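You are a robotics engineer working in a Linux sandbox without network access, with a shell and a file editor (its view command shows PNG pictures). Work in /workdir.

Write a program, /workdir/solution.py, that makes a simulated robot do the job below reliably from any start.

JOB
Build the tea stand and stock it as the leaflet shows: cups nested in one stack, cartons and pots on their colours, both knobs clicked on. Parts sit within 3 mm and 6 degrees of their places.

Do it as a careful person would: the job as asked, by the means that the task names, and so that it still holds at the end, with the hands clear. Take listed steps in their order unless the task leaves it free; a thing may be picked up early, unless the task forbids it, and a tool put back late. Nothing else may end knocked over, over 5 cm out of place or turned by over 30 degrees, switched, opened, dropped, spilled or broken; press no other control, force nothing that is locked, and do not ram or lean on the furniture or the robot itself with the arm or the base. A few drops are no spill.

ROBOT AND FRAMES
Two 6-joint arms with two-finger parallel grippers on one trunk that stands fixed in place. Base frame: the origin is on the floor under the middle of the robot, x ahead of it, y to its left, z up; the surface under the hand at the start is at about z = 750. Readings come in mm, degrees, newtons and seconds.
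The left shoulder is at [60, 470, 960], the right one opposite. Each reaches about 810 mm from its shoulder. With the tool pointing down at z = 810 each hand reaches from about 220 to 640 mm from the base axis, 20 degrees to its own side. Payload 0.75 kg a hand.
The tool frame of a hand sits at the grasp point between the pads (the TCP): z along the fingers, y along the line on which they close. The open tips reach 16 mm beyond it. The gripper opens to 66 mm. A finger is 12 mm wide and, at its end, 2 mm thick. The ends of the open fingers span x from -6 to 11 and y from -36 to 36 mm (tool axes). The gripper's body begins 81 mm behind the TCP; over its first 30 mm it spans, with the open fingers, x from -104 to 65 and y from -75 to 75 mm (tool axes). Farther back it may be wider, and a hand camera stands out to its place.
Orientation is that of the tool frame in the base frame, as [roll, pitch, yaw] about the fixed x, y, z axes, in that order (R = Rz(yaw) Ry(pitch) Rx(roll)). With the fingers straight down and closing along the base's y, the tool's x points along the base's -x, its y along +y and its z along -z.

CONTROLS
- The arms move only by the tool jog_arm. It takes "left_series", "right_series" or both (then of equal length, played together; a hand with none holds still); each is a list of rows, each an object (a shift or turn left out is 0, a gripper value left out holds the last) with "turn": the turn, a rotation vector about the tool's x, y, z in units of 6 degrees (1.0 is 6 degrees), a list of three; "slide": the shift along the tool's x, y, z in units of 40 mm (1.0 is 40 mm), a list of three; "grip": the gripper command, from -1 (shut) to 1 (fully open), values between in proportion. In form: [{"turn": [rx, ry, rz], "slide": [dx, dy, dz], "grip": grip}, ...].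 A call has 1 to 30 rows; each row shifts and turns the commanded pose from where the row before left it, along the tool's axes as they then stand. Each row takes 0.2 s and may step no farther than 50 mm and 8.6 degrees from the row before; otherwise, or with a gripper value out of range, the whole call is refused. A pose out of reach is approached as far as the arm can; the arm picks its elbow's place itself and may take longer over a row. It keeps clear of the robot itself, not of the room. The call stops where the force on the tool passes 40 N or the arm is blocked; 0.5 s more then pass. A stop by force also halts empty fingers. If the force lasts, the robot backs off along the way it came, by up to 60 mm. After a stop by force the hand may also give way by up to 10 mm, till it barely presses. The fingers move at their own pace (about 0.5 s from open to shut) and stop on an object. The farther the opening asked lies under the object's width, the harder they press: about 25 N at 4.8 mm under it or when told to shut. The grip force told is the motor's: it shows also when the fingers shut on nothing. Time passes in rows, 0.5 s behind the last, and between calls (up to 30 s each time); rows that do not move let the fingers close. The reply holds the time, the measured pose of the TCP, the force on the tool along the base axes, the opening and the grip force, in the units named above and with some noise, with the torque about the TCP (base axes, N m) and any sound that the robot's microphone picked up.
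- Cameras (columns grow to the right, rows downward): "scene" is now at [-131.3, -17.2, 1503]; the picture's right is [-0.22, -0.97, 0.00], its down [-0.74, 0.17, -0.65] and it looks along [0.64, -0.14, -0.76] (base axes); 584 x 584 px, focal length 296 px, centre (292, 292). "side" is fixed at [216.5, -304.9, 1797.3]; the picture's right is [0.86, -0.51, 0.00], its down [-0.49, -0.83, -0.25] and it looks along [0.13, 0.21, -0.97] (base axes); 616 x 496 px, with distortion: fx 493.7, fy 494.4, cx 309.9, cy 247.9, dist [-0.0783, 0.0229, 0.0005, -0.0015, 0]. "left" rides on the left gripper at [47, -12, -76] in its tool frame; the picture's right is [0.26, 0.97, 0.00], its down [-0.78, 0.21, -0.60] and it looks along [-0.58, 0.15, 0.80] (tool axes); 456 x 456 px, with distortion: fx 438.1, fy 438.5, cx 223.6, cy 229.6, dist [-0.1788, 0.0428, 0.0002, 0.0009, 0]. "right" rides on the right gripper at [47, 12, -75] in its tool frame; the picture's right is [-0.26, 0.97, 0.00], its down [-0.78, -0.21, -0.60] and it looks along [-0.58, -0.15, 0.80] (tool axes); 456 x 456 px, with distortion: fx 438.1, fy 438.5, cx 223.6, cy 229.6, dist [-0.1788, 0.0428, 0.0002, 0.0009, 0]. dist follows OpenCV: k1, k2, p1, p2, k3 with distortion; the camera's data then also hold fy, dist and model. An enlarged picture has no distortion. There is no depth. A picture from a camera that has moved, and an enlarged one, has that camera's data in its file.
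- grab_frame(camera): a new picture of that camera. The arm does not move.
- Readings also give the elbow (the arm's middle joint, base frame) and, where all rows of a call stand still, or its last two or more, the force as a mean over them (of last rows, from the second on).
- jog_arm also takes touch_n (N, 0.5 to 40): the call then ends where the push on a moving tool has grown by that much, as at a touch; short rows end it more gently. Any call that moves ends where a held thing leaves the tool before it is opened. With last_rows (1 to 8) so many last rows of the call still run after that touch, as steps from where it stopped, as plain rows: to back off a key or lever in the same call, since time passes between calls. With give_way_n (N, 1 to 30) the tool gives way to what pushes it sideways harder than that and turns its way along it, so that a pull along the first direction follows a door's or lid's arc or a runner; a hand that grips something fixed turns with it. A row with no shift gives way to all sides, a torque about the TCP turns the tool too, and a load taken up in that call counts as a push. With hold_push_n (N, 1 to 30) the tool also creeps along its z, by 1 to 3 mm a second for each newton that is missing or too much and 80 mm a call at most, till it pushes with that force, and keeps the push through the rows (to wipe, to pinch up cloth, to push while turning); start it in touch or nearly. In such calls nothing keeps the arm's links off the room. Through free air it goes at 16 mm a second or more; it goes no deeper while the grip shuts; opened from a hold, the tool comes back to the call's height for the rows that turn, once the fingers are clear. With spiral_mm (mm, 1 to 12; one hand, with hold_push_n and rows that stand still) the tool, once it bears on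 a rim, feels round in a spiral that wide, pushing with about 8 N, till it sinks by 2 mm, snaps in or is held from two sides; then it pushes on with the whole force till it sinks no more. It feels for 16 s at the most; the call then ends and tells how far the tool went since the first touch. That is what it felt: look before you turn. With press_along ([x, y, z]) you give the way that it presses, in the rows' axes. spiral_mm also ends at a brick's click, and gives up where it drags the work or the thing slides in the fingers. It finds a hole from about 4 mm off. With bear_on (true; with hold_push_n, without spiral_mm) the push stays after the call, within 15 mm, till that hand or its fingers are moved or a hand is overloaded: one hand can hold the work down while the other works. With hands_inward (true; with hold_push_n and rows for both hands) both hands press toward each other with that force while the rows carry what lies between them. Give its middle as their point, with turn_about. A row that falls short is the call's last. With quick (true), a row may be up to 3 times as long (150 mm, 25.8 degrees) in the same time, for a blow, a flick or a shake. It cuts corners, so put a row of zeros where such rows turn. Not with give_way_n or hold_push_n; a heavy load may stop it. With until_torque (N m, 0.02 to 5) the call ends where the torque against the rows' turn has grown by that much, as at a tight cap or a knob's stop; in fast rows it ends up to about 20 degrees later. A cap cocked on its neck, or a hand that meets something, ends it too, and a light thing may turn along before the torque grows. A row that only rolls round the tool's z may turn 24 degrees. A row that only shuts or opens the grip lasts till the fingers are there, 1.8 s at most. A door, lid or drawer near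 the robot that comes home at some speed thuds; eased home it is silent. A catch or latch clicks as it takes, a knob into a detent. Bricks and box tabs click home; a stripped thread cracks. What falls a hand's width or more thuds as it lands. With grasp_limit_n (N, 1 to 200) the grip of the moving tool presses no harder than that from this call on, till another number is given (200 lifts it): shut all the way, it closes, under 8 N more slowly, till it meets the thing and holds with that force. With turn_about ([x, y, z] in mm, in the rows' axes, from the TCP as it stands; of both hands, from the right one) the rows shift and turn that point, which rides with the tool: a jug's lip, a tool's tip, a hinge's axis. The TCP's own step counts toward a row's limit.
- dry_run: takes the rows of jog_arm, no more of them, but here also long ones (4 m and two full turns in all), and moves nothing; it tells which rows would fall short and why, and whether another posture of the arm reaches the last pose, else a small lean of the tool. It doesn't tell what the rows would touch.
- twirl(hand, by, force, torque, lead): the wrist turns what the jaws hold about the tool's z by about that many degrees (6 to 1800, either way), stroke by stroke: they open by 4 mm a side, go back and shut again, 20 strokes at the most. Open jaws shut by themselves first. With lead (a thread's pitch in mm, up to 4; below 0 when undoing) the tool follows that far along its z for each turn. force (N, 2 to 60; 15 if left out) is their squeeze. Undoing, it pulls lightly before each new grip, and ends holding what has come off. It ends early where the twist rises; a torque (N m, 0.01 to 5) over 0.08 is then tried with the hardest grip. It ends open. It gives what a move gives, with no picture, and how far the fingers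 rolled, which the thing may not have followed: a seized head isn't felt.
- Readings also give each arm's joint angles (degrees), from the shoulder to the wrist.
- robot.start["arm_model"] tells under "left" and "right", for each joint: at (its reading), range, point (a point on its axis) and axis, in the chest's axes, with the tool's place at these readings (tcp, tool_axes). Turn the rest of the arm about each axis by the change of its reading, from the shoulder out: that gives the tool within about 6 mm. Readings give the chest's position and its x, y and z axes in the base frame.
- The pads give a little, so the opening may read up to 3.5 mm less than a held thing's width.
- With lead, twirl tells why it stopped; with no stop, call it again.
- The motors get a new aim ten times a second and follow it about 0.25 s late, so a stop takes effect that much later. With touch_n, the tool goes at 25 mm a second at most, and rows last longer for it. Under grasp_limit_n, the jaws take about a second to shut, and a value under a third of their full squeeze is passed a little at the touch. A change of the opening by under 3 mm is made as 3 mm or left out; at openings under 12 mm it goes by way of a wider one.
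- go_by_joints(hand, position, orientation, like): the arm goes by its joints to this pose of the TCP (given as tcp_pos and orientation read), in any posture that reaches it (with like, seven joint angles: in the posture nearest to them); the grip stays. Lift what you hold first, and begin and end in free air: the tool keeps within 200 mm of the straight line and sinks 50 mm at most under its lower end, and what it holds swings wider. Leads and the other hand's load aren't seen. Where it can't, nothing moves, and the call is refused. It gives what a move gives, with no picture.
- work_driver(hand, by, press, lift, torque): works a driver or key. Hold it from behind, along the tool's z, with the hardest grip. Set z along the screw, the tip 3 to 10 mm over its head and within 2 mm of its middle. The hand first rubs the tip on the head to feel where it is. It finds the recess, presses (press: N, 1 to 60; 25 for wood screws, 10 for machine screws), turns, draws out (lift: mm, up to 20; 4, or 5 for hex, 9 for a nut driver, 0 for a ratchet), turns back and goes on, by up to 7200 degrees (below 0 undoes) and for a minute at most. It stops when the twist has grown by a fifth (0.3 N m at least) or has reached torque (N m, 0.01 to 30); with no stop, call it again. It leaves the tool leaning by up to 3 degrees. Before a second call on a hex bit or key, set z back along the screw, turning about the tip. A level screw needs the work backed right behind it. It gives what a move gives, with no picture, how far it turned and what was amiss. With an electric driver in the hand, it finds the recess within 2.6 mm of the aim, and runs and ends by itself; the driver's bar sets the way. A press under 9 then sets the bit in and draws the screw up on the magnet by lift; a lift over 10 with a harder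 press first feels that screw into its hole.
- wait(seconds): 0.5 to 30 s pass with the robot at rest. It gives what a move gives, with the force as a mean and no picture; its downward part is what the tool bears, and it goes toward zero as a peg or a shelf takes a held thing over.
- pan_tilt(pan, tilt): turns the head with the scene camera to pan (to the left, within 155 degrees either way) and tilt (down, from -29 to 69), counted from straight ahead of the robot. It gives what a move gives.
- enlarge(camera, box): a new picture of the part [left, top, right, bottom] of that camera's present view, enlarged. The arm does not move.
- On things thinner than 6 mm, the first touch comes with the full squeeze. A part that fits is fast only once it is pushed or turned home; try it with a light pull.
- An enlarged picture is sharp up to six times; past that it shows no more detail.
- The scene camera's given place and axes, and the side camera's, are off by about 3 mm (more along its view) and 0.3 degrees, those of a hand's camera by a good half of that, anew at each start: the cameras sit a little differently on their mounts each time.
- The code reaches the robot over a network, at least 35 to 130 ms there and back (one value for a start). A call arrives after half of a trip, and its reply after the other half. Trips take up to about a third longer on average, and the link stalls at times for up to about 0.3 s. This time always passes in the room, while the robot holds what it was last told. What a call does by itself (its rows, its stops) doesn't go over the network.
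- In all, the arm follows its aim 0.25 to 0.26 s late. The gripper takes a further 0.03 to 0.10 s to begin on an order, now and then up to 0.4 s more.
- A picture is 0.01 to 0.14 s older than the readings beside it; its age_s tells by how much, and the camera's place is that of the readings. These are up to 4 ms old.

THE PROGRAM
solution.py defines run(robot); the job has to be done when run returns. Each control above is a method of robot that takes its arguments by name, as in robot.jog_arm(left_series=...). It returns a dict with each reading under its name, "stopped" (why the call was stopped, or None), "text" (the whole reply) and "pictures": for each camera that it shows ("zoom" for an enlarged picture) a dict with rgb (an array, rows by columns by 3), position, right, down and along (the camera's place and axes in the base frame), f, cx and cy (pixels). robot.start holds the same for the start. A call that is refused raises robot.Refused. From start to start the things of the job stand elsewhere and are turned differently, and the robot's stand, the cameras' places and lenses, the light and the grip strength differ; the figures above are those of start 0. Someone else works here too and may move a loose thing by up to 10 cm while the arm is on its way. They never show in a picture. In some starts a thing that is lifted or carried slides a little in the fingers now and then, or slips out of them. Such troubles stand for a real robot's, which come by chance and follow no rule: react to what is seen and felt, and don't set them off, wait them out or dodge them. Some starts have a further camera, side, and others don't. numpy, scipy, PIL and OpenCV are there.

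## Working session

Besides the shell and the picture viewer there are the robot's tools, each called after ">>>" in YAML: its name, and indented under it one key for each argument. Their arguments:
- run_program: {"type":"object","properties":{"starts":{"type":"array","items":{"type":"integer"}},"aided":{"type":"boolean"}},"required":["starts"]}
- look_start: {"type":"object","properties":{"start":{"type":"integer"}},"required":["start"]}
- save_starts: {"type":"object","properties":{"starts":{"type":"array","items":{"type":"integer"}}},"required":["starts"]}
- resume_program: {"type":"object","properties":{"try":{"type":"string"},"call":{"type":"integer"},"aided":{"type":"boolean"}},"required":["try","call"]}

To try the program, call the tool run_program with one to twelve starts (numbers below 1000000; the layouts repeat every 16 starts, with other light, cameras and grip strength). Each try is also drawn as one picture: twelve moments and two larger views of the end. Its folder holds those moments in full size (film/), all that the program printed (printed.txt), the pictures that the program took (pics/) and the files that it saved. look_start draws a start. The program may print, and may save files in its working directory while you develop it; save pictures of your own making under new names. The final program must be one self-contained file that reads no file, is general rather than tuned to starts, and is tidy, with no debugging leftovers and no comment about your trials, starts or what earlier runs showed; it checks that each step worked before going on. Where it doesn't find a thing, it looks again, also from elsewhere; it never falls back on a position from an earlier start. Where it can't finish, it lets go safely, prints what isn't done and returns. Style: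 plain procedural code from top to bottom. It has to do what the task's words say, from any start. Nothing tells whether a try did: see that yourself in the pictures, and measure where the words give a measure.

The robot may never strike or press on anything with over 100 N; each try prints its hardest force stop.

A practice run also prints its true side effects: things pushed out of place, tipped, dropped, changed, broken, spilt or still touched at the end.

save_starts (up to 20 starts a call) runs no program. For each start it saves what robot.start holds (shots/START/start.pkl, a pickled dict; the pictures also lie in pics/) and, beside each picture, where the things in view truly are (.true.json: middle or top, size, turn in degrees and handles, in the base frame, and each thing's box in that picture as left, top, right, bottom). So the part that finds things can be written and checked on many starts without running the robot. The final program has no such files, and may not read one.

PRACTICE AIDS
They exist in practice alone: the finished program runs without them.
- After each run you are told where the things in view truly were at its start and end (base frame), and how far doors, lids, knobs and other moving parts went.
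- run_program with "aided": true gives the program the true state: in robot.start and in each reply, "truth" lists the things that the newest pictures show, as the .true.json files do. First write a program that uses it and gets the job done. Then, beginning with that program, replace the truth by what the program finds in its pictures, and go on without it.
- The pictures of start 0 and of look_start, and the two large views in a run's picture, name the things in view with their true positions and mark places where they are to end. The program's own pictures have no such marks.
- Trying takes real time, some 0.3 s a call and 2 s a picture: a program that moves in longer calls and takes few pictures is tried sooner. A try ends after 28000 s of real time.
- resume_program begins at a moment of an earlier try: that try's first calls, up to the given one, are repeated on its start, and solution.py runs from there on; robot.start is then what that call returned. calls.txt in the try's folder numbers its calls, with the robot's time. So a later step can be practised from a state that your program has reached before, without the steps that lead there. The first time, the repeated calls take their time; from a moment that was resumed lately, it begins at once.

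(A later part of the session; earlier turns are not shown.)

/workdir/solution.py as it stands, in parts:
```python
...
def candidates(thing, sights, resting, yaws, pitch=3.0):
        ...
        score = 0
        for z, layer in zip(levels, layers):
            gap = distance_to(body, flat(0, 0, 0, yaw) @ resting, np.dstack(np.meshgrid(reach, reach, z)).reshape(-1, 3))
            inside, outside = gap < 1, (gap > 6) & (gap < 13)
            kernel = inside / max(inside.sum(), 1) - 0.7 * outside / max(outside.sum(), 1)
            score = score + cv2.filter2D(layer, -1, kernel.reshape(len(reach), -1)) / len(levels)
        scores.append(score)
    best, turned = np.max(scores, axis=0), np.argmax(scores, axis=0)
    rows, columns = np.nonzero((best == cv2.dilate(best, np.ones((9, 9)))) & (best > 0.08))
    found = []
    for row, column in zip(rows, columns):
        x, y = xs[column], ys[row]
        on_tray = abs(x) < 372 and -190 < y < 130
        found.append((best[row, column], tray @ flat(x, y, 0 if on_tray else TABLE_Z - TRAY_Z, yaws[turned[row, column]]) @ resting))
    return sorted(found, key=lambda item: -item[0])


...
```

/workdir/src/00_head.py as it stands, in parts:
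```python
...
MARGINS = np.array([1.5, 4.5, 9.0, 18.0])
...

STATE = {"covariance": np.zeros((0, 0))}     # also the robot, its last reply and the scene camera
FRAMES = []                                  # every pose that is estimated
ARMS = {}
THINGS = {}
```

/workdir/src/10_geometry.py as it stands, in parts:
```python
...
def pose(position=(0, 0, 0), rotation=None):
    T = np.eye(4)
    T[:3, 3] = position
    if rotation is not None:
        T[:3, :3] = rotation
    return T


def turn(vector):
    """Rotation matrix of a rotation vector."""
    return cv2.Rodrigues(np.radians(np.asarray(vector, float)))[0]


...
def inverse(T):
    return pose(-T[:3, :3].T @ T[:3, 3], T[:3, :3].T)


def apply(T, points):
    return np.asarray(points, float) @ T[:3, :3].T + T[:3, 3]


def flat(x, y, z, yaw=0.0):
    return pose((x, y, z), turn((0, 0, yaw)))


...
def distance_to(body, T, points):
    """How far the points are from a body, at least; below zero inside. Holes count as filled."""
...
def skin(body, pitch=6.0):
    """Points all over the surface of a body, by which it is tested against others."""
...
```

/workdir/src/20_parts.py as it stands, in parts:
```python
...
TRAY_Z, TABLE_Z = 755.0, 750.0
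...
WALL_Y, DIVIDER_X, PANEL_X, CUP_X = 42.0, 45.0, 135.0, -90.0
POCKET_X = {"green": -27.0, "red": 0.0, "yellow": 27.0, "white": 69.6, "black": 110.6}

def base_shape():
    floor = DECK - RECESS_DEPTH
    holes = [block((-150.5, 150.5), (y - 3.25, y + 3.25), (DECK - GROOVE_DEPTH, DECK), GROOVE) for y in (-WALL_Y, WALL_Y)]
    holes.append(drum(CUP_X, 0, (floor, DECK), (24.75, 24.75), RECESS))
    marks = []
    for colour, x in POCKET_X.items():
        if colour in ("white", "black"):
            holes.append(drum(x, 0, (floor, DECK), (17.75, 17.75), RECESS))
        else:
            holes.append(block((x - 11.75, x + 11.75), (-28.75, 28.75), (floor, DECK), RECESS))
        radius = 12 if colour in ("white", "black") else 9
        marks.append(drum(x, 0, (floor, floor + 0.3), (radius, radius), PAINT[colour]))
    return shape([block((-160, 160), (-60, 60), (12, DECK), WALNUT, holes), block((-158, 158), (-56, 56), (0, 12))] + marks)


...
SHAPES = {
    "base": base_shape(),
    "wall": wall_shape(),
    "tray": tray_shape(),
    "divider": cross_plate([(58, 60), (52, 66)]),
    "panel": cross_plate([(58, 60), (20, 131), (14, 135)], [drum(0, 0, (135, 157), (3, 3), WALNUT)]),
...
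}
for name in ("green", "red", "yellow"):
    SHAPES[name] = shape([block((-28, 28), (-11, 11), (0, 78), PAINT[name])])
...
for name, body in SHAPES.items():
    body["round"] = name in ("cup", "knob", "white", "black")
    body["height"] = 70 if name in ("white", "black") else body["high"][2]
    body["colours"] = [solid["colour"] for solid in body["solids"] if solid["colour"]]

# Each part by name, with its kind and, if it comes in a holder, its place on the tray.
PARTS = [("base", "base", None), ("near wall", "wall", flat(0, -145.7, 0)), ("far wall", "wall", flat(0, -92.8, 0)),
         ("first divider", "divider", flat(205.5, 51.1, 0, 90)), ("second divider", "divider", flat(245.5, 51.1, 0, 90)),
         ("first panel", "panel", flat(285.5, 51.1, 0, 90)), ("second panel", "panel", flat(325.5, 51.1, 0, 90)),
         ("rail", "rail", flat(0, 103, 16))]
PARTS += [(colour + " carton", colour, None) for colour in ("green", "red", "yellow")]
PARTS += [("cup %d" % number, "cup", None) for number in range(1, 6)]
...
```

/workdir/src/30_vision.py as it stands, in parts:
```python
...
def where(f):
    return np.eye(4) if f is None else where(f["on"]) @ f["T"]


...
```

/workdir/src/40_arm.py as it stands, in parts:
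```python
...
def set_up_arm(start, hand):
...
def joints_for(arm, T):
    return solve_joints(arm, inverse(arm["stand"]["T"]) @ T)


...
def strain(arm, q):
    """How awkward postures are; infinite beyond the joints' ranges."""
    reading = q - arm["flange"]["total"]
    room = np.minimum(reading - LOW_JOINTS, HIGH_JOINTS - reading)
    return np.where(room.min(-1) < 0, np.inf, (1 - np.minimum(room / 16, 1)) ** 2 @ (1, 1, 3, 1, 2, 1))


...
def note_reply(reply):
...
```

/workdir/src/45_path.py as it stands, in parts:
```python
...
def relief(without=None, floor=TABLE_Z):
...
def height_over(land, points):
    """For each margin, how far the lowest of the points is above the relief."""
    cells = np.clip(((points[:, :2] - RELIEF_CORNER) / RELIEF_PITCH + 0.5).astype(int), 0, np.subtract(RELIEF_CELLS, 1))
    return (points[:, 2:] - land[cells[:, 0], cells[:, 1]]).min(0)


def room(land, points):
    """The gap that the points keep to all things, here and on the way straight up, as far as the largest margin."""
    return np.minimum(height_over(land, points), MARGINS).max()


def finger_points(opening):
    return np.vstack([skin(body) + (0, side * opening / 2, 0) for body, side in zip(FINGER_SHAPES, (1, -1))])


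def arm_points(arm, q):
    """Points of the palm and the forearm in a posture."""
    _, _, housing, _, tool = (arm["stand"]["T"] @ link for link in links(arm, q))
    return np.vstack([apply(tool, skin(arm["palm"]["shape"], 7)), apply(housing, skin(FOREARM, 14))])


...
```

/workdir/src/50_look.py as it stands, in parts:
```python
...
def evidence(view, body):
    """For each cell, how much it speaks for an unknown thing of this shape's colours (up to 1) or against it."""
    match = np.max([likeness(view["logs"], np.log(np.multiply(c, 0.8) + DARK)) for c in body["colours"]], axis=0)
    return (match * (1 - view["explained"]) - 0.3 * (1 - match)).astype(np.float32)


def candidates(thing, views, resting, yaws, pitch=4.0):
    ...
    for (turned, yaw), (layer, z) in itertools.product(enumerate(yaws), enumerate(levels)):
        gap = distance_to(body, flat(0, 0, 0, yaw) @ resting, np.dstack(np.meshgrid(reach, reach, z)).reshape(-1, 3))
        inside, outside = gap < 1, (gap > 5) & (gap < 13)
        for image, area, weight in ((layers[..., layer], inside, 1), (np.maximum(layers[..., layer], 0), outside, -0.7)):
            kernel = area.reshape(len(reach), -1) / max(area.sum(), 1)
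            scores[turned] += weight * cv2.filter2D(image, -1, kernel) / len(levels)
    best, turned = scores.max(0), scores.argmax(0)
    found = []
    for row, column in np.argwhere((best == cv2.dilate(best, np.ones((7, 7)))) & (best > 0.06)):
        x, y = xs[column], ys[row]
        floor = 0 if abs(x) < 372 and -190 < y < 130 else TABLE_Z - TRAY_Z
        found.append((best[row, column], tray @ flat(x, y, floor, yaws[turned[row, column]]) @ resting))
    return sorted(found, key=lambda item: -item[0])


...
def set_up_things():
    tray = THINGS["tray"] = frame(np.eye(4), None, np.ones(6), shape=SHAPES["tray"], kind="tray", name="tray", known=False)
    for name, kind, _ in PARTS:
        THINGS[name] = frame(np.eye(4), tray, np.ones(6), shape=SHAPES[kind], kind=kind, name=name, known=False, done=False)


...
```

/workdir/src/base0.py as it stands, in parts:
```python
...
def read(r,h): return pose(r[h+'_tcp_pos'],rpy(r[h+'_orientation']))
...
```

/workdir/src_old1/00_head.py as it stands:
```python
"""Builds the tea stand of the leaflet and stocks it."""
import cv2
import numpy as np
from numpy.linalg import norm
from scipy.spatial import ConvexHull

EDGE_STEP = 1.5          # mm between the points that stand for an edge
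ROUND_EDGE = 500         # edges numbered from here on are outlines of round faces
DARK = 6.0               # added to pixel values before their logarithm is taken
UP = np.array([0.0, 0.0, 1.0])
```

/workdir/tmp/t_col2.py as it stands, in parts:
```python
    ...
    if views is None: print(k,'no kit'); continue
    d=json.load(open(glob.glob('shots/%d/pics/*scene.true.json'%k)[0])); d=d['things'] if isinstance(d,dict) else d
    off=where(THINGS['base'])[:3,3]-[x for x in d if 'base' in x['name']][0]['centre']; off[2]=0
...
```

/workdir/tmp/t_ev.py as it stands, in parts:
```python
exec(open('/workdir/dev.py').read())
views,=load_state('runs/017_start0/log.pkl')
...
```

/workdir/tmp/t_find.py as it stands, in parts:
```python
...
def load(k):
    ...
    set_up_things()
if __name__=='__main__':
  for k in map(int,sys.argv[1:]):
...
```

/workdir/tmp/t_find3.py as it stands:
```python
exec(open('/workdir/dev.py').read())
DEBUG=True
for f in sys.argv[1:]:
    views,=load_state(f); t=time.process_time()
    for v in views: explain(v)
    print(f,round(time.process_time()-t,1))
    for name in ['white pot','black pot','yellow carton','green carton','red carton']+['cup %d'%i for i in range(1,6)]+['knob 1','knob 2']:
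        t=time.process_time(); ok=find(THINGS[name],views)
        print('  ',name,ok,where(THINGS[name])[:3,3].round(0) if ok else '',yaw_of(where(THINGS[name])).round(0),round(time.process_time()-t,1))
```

View /workdir/tmp/a.png

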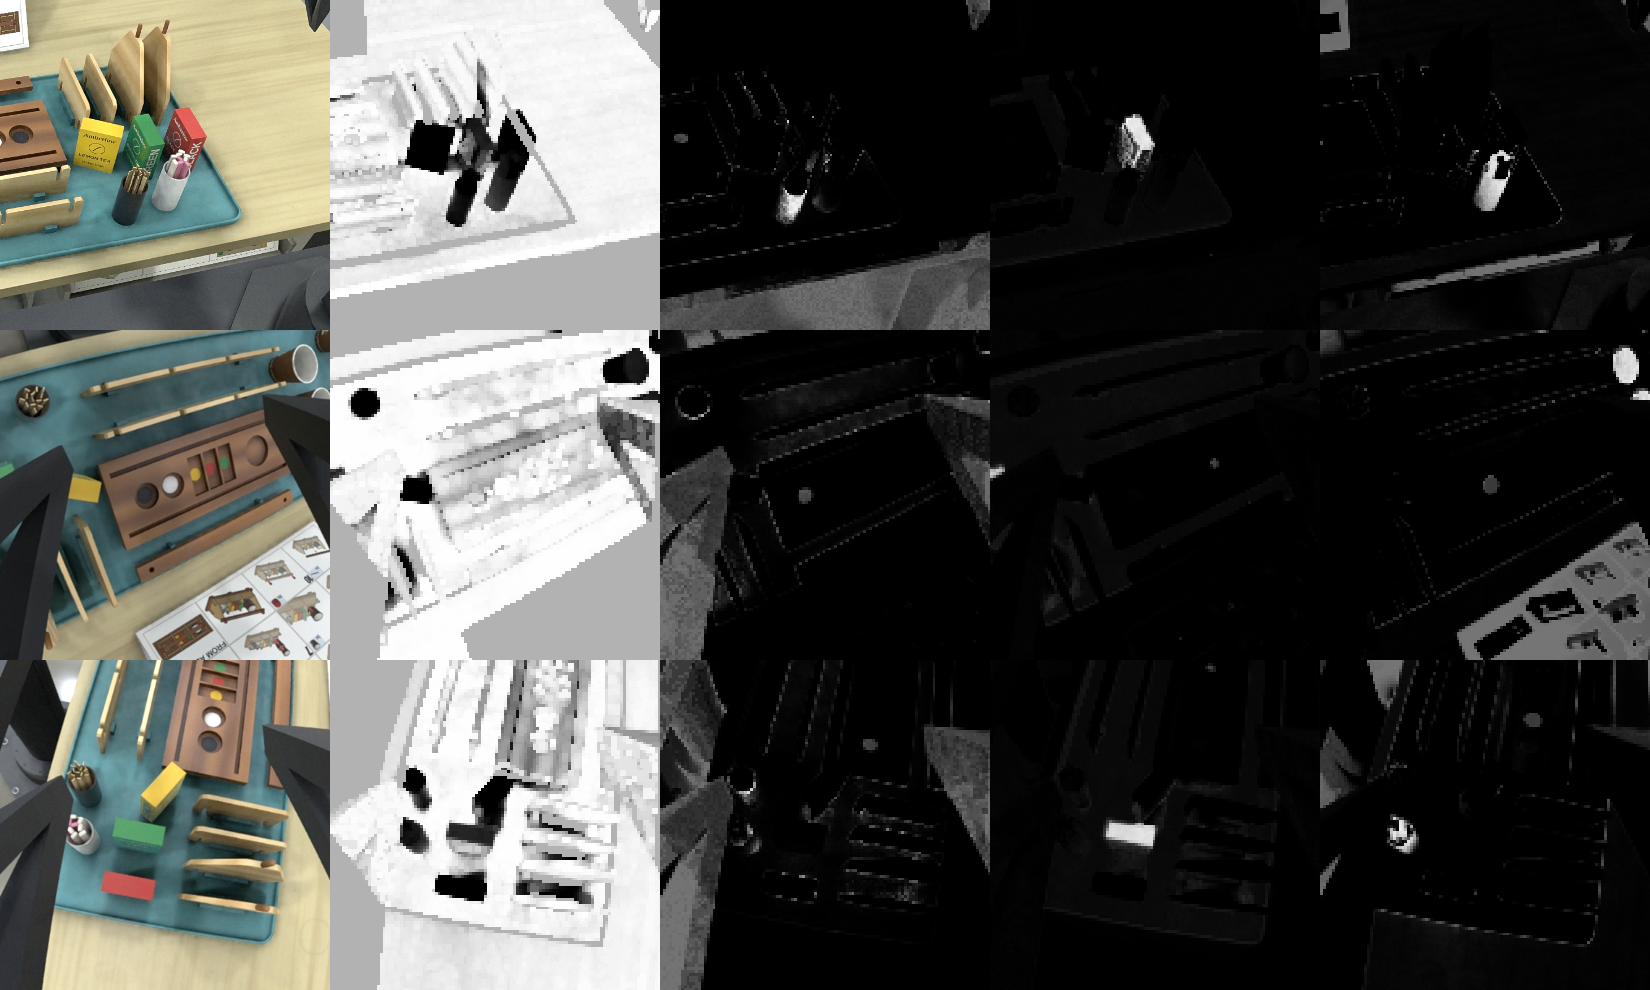

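```bash
cd /workdir && python - <<'E'
s=open('src/50_look.py').read()
s=s.replace('''    return (match * (1 - view["explained"]) - 0.3 * (1 - match)).astype(np.float32)''','''    return ((0.15 + 0.85 * match) * (1 - view["explained"]) - 0.3 * (1 - match) * view["explained"]).astype(np.float32)''')
s=s.replace("(best > 0.06)","(best > 0.08)")
open('src/50_look.py','w').write(s)
s=open('src/20_parts.py').read()
s=s.replace('''for solid in body["solids"] if solid["colour"]]
''','''for solid in body["solids"] if solid["colour"]]
SHAPES["black"]["colours"] += [(22, 33, 33), (62, 50, 32)]       # the tray mirrored in it, and its stirrers
''')
open('src/20_parts.py','w').write(s)
E
sed -i "s/for name in \['white pot'.*/for name in ['cup %d'%i for i in range(1,6)]+['yellow carton','green carton','red carton','white pot','black pot','knob 1','knob 2']:/" tmp/t_find3.py
export OMP_NUM_THREADS=1 OPENBLAS_NUM_THREADS=1; python tmp/t_find3.py runs/017_start{0,12}/log.pkl | cut -c1-70 | paste - - | head -40
```

```text
runs/017_start0/log.pkl 1.5	      0.52 [-196. -114.   -0.] 0.97 143 [-195.74 -115.41    0.07]
   cup 1 True [356.  56. 755.] -91.0 1.9	      0.45 [-220.  -38.    0.] 0.95 89 [-222.02  -41.14   -0.  ]
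   cup 2 True [431.  81. 755.] -91.0 0.7	      0.36 [-336. -150.    0.] 0.94 59 [-337.66 -151.57    0.24]
      0.36 [-316.  -26.   -0.] 0.96 68 [-314.86  -31.4     0.06]	      0.35 [-340.   78.   -0.] 0.92 45 [-338.06   75.8    -0.1 ]
   cup 3 True [442. 174. 755.] -91.0 1.1	      0.36 [-336. -150.    0.] 0.94 59 [-337.66 -151.57    0.24]
      0.35 [-340.   78.   -0.] 0.93 42 [-338.06   75.81   -0.09]	   cup 4 True [323. 199. 755.] -91.0 0.7
      0.35 [-340.   78.   -0.] 0.93 42 [-338.06   75.81   -0.09]	   cup 5 True [550. 195. 755.] -91.0 0.6
      0.48 [204. -54.  -0.] 0.88 309 [205.75 -53.48   0.07]	   yellow carton True [ 411. -346.  755.] 59.0 3.5
      0.3 [264. -70.  -0.] 0.78 193 [265.33 -71.31   0.08]	   green carton True [ 392. -406.  755.] -1.0 2.9
      0.48 [324. -70.   0.] 0.87 174 [325.21 -71.37   0.04]	   red carton True [ 391. -465.  755.] -1.0 3.2
      0.32 [ 276. -138.    0.] 0.75 50 [ 276.99 -138.46    0.35]	   white pot True [ 324. -416.  755.] -91.0 0.9
      0.37 [ 216. -150.    0.] 0.92 108 [ 215.79 -148.8     0.96]	   black pot True [ 315. -355.  756.] -91.0 0.9
      0.49 [-196.   70.   -0.] 0.84 123 [-195.83   70.99   -0.01]	   knob 1 True [543.  53. 755.] -91.0 0.9
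      0.28 [-236.  110.   -0.] 0.81 70 [-236.03  110.06    0.04]	   knob 2 True [582.  92. 755.] -91.0 0.9
runs/017_start12/log.pkl 1.6	      0.53 [-212. -146.    0.] 0.97 144 [-213.6  -145.52    0.12]
   cup 1 True [391. 173. 755.] -90.0 1.8	      0.51 [-200.  -50.    0.] 0.95 124 [-201.72  -53.57    0.27]
   cup 2 True [483. 161. 755.] -90.0 1.1	      0.4 [-312. -150.    0.] 0.98 60 [-312.63 -151.64    0.32]
   cup 3 True [385. 272. 755.] -90.0 1.0	      0.38 [-324.  -14.    0.] 0.96 64 [-321.78  -15.5     0.23]
   cup 4 True [521. 281. 755.] -90.0 0.7	      0.32 [-304.   86.    0.] 0.94 68 [-302.91   83.46    0.35]
   cup 5 True [620. 262. 755.] -90.0 0.8	      0.41 [204. -70.   0.] 0.88 301 [205.63 -71.17   0.04]
   yellow carton True [ 464. -246.  755.] -0.0 3.6	      0.22 [  28. -206.   -5.] 0.92 166 [  28.31 -207.66   -4.82]
   green carton True [328. -68. 750.] -95.0 3.5	      0.48 [260. -66.   0.] 0.85 175 [261.02 -64.73  -0.09]
   red carton True [ 471. -301.  755.] -28.0 2.8	      0.24 [ 284. -150.    0.] 0.86 69 [ 286.57 -149.84    1.38]
   white pot True [ 385. -327.  756.] -90.0 0.6	      0.37 [ 212. -150.    0.] 0.98 92 [ 215.78 -148.85    0.96]
   black pot True [ 387. -256.  756.] -90.0 0.7	      0.52 [-224.   38.    0.] 0.86 128 [-221.83   36.48    0.07]
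   knob 1 True [573. 181. 755.] -90.0 0.6	      0.33 [-272.  142.   -5.] 0.91 72 [-270.74  142.26   -5.13]
   knob 2 True [678. 230. 750.] -90.0 0.7	
```

```bash
cd /workdir && cat > src/60_plan.py <<'E'
# ---------------------------------------------------------------- grasps
# A spot is where the middle of the pads lies on a thing: x, y, z, the turn and the roll of the line on which the
# fingers close, the width that they meet, and how little that hold is liked.

def spots_of(kind):
    if kind == "wall":
        return [(x, 0, 42, 0, 0, 6, (x / 70) ** 2) for x in (0, -22, 22, -68, 68, -95, 95)]
    if kind == "divider":
        return [(x, 0, z, 0, 0, 6, (x / 70) ** 2 + cost) for x in (0, -16, 16, -32, 32, -45, 45) for z, cost in ((50, 0), (57, 0.5))]
    if kind == "panel":
        places = ((0, 118), (12, 116), (23, 98), (34, 78), (44, 58))
        return [(side * x, 0, z, 0, 0, 6, (x / 70) ** 2) for x, z in places for side in (1, -1) if x or side > 0]
    if kind == "rail":
        return [(x, 0, z, 0, roll, 24 * np.cos(np.radians(roll)) + 10 * abs(np.sin(np.radians(roll))), (x / 60) ** 2 + (roll / 25) ** 2)
                for x in (0, -25, 25, -50, 50, -75, 75, -100, 100) for roll, z in ((0, 9), (-22, 6), (22, 6), (-34, 6), (34, 6))]
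    if kind in CARTONS:
        spots = [(0, y, z, 90, 0, 56, abs(y) / 15 + cost) for y in (0, -4, 4) for z, cost in ((63, 0), (69, 0.3), (73, 1))]
        return spots + [(x, 0, 63, 0, 0, 22, (x / 30) ** 2) for x in (0, -14, 14)]
    if kind in POTS:
        return [(0, 0, 56, 0, 0, 34, 0), (0, 0, 63, 0, 0, 34, 0.4)]
    return [(0, 0, 53, 0, 0, 59, 0)] if kind == "cup" else [(0, 0, 11, 0, 0, 20, 0)]


def grasps_of(kind):
    """All poses of the tool, in a thing's axes, that hold it with the palm clear of it."""
    body = SHAPES[kind]
    if "grasps" not in body:
        body["grasps"] = []
        palms = np.vstack([skin(arm["palm"]["shape"])[::3] for arm in ARMS.values()])
        for (x, y, z, yaw, roll, width, cost), lean in itertools.product(spots_of(kind), np.arange(-67.5, 68, 7.5)):
            T = flat(x, y, z, yaw) @ pose(rotation=turn((roll, 0, 0)) @ turn((0, lean + 180, 0))) @ pose(-PAD)
            if distance_to(body, np.eye(4), apply(T, palms)).min() > 8:
                body["grasps"].append(dict(T=T, width=width, opening=min(width + 18, 66), cost=cost + 0.6 * (lean / 60) ** 2))
    return body["grasps"]


def twins(thing, T):
    """The poses in which a thing looks the same as in T."""
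    return np.array([T @ flat(0, 0, 0, yaw) for yaw in range(0, 360, 15 if thing["shape"]["round"] else 180)])


# ---------------------------------------------------------------- choosing arms and grasps
# A site is one end of a transfer for one arm: it knows the tool's poses for each grasp and each twin of the thing's pose.

def entry_height(thing, T, land):
    """How far above its place a thing is clear of all that stands near."""
    return 10 - min(height_over(land, apply(T, skin(thing["shape"])))[2], 0)


def site(arm, thing, T, land, grasps, taking):
    places = twins(thing, T)
    poses = places[None] @ np.array([grasp["T"] for grasp in grasps])[:, None]
    above = poses.copy()
    above[..., 2, 3] += HOVER.get(thing["kind"], 30) if taking else entry_height(thing, T, land)
    q = joints_for(arm, poses)
    bounds = strain(arm, q) + strain(arm, joints_for(arm, above)) + 0.2 * (q[..., 3] / 150) ** 2 + 0.2 * (q[..., 5] / 150) ** 2
    return dict(arm=arm, land=land, grasps=grasps, places=places, poses=poses, q=q, bounds=bounds, taking=taking, rated={})


def rate(end, index):
    """The cost of a grasp at a site, with the room that it leaves, and the twin pose for which that holds."""
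    if index not in end["rated"]:
        grasp, best = end["grasps"][index], (np.inf, None)
        fingers = finger_points(grasp["opening"] if end["taking"] else min(grasp["width"] + RELEASE, 66))
        for twin in np.argsort(end["bounds"][index]):
            if end["bounds"][index, twin] >= best[0]:
                break
            finger_room = room(end["land"], apply(end["poses"][index, twin], fingers))
            arm_room = room(end["land"], arm_points(end["arm"], end["q"][index, twin])) if finger_room > 1 else 0
            if arm_room > 4:
                cost = end["bounds"][index, twin] + 3 / finger_room + 12 / arm_room - 15 / MARGINS[-1]
                best = min(best, (cost, end["places"][twin]), key=lambda item: item[0])
        end["rated"][index] = best
    return end["rated"][index]


def best_grasps(ends, count=1, limit=np.inf):
    """The best grasps that serve at all these sites, as (cost, index) pairs."""
    grasps = ends[0]["grasps"]
    bounds = np.array([grasp["cost"] for grasp in grasps]) + sum(end["bounds"].min(1) for end in ends)
    found = []
    for index in np.argsort(bounds):
        if bounds[index] >= (found[-1][0] if len(found) == count else limit):
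            break
        cost = grasps[index]["cost"]
        for end in ends:
            cost = cost + rate(end, index)[0] if cost < limit else np.inf
        if cost < limit:
            found = sorted(found + [(cost, index)])[:count]
    return found


def transfer(cost, source, target, index):
    return dict(cost=cost, arm=source["arm"], grasp=source["grasps"][index], start=rate(source, index)[1], end=rate(target, index)[1])


def free_places(thing, land):
    """Poses on the tray or the table in which a thing would stand well apart from all others."""
    tray, places = where(THINGS["tray"]), []
    foot = skin(thing["shape"])[skin(thing["shape"])[:, 2] < 12]
    for x, y, yaw in itertools.product(range(-540, 541, 45), range(-160, 121, 40), (0,) if thing["shape"]["round"] else range(0, 180, 30)):
        local = flat(x, y, 0 if abs(x) < 372 else TABLE_Z - TRAY_Z, yaw)
        points = apply(local, foot)
        if abs(points[:, 0]).max() < 600 and points[:, 1].min() > -205 and height_over(land, apply(tray, points))[-1] > -1:
            places.append(tray @ local)
    return places


def plan_relay(thing, sources, targets, land):
    """The first of two transfers, by way of a free place, or None."""
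    firsts, seconds = ([(end, best_grasps([end], 14)) for end in ends] for ends in (sources, targets))
    found = []
    for T in free_places(thing, land):
        halves = [[(end, [index for _, index in good], np.array([cost for cost, _ in good]),
                    site(end["arm"], thing, T, land, [end["grasps"][index] for _, index in good], not end["taking"]))
                   for end, good in ends if good] for ends in (firsts, seconds)]
        if all(halves):
            found.append((sum(min((costs + stop["bounds"].min(1)).min() for _, _, costs, stop in half) for half in halves), halves))
    best = dict(cost=np.inf)
    for bound, halves in sorted(found, key=lambda item: item[0])[:40]:
        if bound < best["cost"]:
            first, second = (min(((cost + rate(stop, k)[0], end, indices[k], rate(stop, k)[1]) for end, indices, costs, stop in half
                                  for k, cost in enumerate(costs)), key=lambda item: item[0]) for half in halves)
            if first[0] + second[0] < best["cost"]:
                _, end, index, place = first
                best = dict(cost=first[0] + second[0], arm=end["arm"], grasp=end["grasps"][index], start=rate(end, index)[1], end=place)
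    return best if "arm" in best else None


def sites_for(thing, goal):
    land, grasps = relief(without=thing), grasps_of(thing["kind"])
    return land, *([site(arm, thing, T, land, grasps, T is not goal) for arm in ARMS.values()] for T in (where(thing), goal))


def plan_direct(sources, targets):
    found = [transfer(cost, *ends, index) for ends in zip(sources, targets) for cost, index in best_grasps(ends)]
    return min(found, key=lambda plan: plan["cost"], default=None)


E
python - <<'E'
s=open('/workdir/src/20_parts.py').read()
s=s.replace('''POCKET_X = {''','''CARTONS, POTS = ("green", "red", "yellow"), ("white", "black")
POCKET_X = {''').replace('for name in ("green", "red", "yellow"):','for name in CARTONS:').replace('for colour in ("green", "red", "yellow")','for colour in CARTONS').replace('in ("white", "black")','in POTS')
s=s.replace('''("cup", "knob", "white", "black")''','''("cup", "knob") + POTS''')
s=s.replace('''CARTONS, POTS = ("green", "red", "yellow"), POTS''','''CARTONS, POTS = ("green", "red", "yellow"), ("white", "black")''')
open('/workdir/src/20_parts.py','w').write(s)
s=open('/workdir/src/00_head.py').read()
s=s.replace('''
STATE = {''','''PAD = np.array([2.5, 0.0, 8.0])                        # the middle of the pads' ends, in the tool's axes
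HOVER = {"wall": 35, "panel": 45, "white": 55, "black": 55}     # mm above its grasp at which the hand looks, if not 30
RELEASE = 10.0           # mm by which the fingers open to let go

STATE = {''')
open('/workdir/src/00_head.py','w').write(s)
E
cat > tmp/t_plan.py <<'E'
exec(open('/workdir/dev.py').read())
import json
def world(k):
    start=pickle.load(open('shots/%d/start.pkl'%k,'rb'))
    STATE.clear(); STATE['covariance']=np.zeros((0,0)); FRAMES.clear(); ARMS.clear(); THINGS.clear()
    for h in ('left','right'): set_up_arm(start,h)
    note_reply(start); set_up_things(); STATE['floor']=TABLE_Z
    d=json.load(open(glob.glob('shots/%d/pics/*scene.true.json'%k)[0]))['things']
    rail=[x for x in d if 'rail' in x['name']][0]
    tray=flat(*rail['centre'][:2],755,rail['yaw'])@pose((0,-103,0)); THINGS['tray'].update(T=tray,known=True)
    def st(n,T): THINGS[n].update(T=inverse(tray)@T,known=True)
    for n,_,h in PARTS:
        if h is not None: st(n,tray@h)
    b=[x for x in d if 'base' in x['name']][0]; st('base',flat(*b['centre'][:2],755,b['yaw']))
    for i,x in enumerate([x for x in d if 'cup' in x['name']]): st('cup %d'%(i+1),flat(*(np.array(x['centre'])-[0,0,31])))
    for n,x in zip(CARTONS,[x for x in d if 'carton' in x['name']]): st(n+' carton',flat(*(np.array(x['centre'])-[0,0,39]),x['yaw']+90))
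    for n,p in (('white pot',(277,-138.5)),('black pot',(215.8,-148.8)),('knob 1',(-195.8,71)),('knob 2',(-236,110))):
        T=tray@flat(*p,0)
        if height_over(relief(),apply(T,skin(THINGS[n]['shape'])))[0]>-1: st(n,T)
def goals():
    B=where(THINGS['base']); s=1 if B[0,1]>0 else -1
    L=[('rail',None),('far wall',flat(0,42*s,18)),('near wall',flat(0,-42*s,18)),('first divider',flat(-45*s,0,29.5,90)),('second divider',flat(45*s,0,29.5,90))]
    L+=[(c+' carton',flat(POCKET_X[c],0,18,90)) for c in CARTONS[::s]]+[(c+' pot',flat(POCKET_X[c],0,18)) for c in POTS[::s]]
    L+=[('cup %d'%(i+1),flat(-90,0,18+8*i)) for i in range(5)]
    L+=[('first panel',flat(-135*s,0,29.5,90)),('second panel',flat(135*s,0,29.5,90)),('rail',flat(0,0,164.5)),('knob 1',flat(135*s,0,174.5)),('knob 2',flat(-135*s,0,174.5))]
    return [(n,None if T is None else B@T) for n,T in L]
def desc(p):
    G=p['grasp']['T']; z=G[:3,2]
    return '%s%.1f@%s/%d'%(p['arm']['name'][0],p['cost'],','.join('%d'%round(v) for v in apply(G,PAD)[[0,2]]),np.degrees(np.arccos(-z[2])).round())
if __name__=='__main__':
  for k in map(int,sys.argv[1:]):
    world(k); t0=time.process_time(); out=[]
    for n,goal in goals():
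        th=THINGS[n]
        if not th['known']: continue
        park=goal is None
        if park: goal=where(THINGS['base'])@flat(0,0,164.5)
        land,S,T=sites_for(th,goal)
        p=None if park else plan_direct(S,T); txt=n.replace(' ','')[:7]+':'
        if p is None or p['cost']>6:
            if p: txt+='(%.0f)'%p['cost']
            r=plan_relay(th,S,T,land) if th['kind'] not in('wall','divider','panel') else None
            if r and (p is None or r['cost']+2<p['cost']):
                th['T']=inverse(where(th['on']))@r['end']; txt+='R'+desc(r)+str(th['T'][:2,3].round().astype(int))
                if park: out.append(txt); continue
                land,S,T=sites_for(th,goal); p=plan_direct(S,T)
            elif p is None: txt+='NONE'+str([[round(c,1) for c,_ in best_grasps([e])] for e in S+T]).replace('np.float64','')
        if p: txt+=desc(p)
        out.append(txt)
        if not park: th['T']=inverse(where(th['on']))@goal
    print(k,round(time.process_time()-t0),' '.join(out),flush=True)
E
export OMP_NUM_THREADS=1 OPENBLAS_NUM_THREADS=1; python tmp/t_plan.py 0 1 11 12
```

```text
0 16 rail:NONE[[], [(0.5)], [(1.3)], [(0.0)]] farwall:r0.2@0,42/0 nearwal:r0.0@0,42/0 firstdi:r1.7@-45,57/15 secondd:r3.0@-45,57/23 greenca:r1.6@0,69/30 redcart:r0.9@0,69/8 yellowc:r1.1@0,69/7 whitepo:r0.6@0,56/0 blackpo:r0.3@0,56/8 cup1:l1.9@0,53/30 cup2:l2.1@0,53/30 cup3:l2.0@0,53/30 cup4:r1.9@0,53/15 cup5:l2.0@0,53/30 firstpa:r1.1@-12,116/30 secondp:r0.0@0,118/0 rail:r3.0@75,9/7 knob1:Rl3.9@0,11/30[ -45 -120]r1.4@0,11/0 knob2:l3.2@0,11/38
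1 9 rail:NONE[[], [], [(1.8)], [(0.7)]] farwall:(10)r10.4@95,42/30 nearwal:r0.3@-22,42/23 firstdi:r5.7@-45,57/38 secondd:r2.2@-45,57/23 greenca:Rr3.6@0,63/15[ 540 -120]r3.3@0,69/52 redcart:r2.6@0,73/52 yellowc:r5.4@0,73/38 whitepo:r0.7@0,56/23 blackpo:r0.3@0,56/15 cup1:l1.9@0,53/30 cup2:l2.1@0,53/30 cup3:l2.0@0,53/30 cup4:l2.1@0,53/30 cup5:l2.0@0,53/30 firstpa:NONE[[], [(0.4)], [(0.2)], []] secondp:r0.1@-12,116/15 rail:NONE[[], [], [(1.8)], [(1.0)]] knob1:Rl4.7@0,11/38[ -45 -120]r2.1@0,11/15
11 7 rail:NONE[[(2.0)], [(8.8)], [(0.1)], [(0.6)]] farwall:l0.4@-22,42/23 nearwal:l0.0@0,42/0 firstdi:NONE[[], [(0.7)], [(0.0)], []] secondd:r2.4@-45,57/30 greenca:r5.6@0,73/52 redcart:r1.9@0,69/45 yellowc:l2.9@0,69/52 whitepo:r0.7@0,56/23 blackpo:r0.3@0,56/15 cup1:l1.0@0,53/22 cup2:l1.8@0,53/0 cup3:l1.8@0,53/0 cup4:l1.8@0,53/0 cup5:l1.8@0,53/0 firstpa:NONE[[], [(0.4)], [(0.0)], []] secondp:r0.1@-12,116/15 rail:NONE[[], [], [(0.1)], [(1.0)]] knob1:l3.3@0,11/45
12 14 rail:NONE[[], [(7.0)], [(1.2)], [(0.3)]] farwall:r1.6@-68,42/30 nearwal:r0.3@0,42/15 firstdi:r1.7@-32,57/30 secondd:r2.2@-45,57/23 yellowc:r2.0@0,69/38 redcart:r1.4@0,69/30 greenca:r2.9@0,69/23 blackpo:r2.0@0,63/38 whitepo:Rr1.8@0,56/0[  45 -120]l1.8@0,63/45 cup1:Rl1.3@0,53/8[ -45 -120]r1.3@0,53/23 cup2:Rl1.9@0,53/8[ -45 -120]r1.9@0,53/15 cup3:Rl1.9@0,53/15[ -45 -120]r1.9@0,53/15 cup4:r3.1@0,53/45 cup5:Rl1.9@0,53/8[ -45 -120]r1.9@0,53/15 firstpa:NONE[[], [(0.4)], [(0.2)], []] secondp:r0.0@0,118/8 rail:NONE[[], [], [(1.6)], [(0.3)]] knob1:Rl4.2@0,11/38[   0 -120]r1.8@0,11/7 knob2:l2.4@0,11/38
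```

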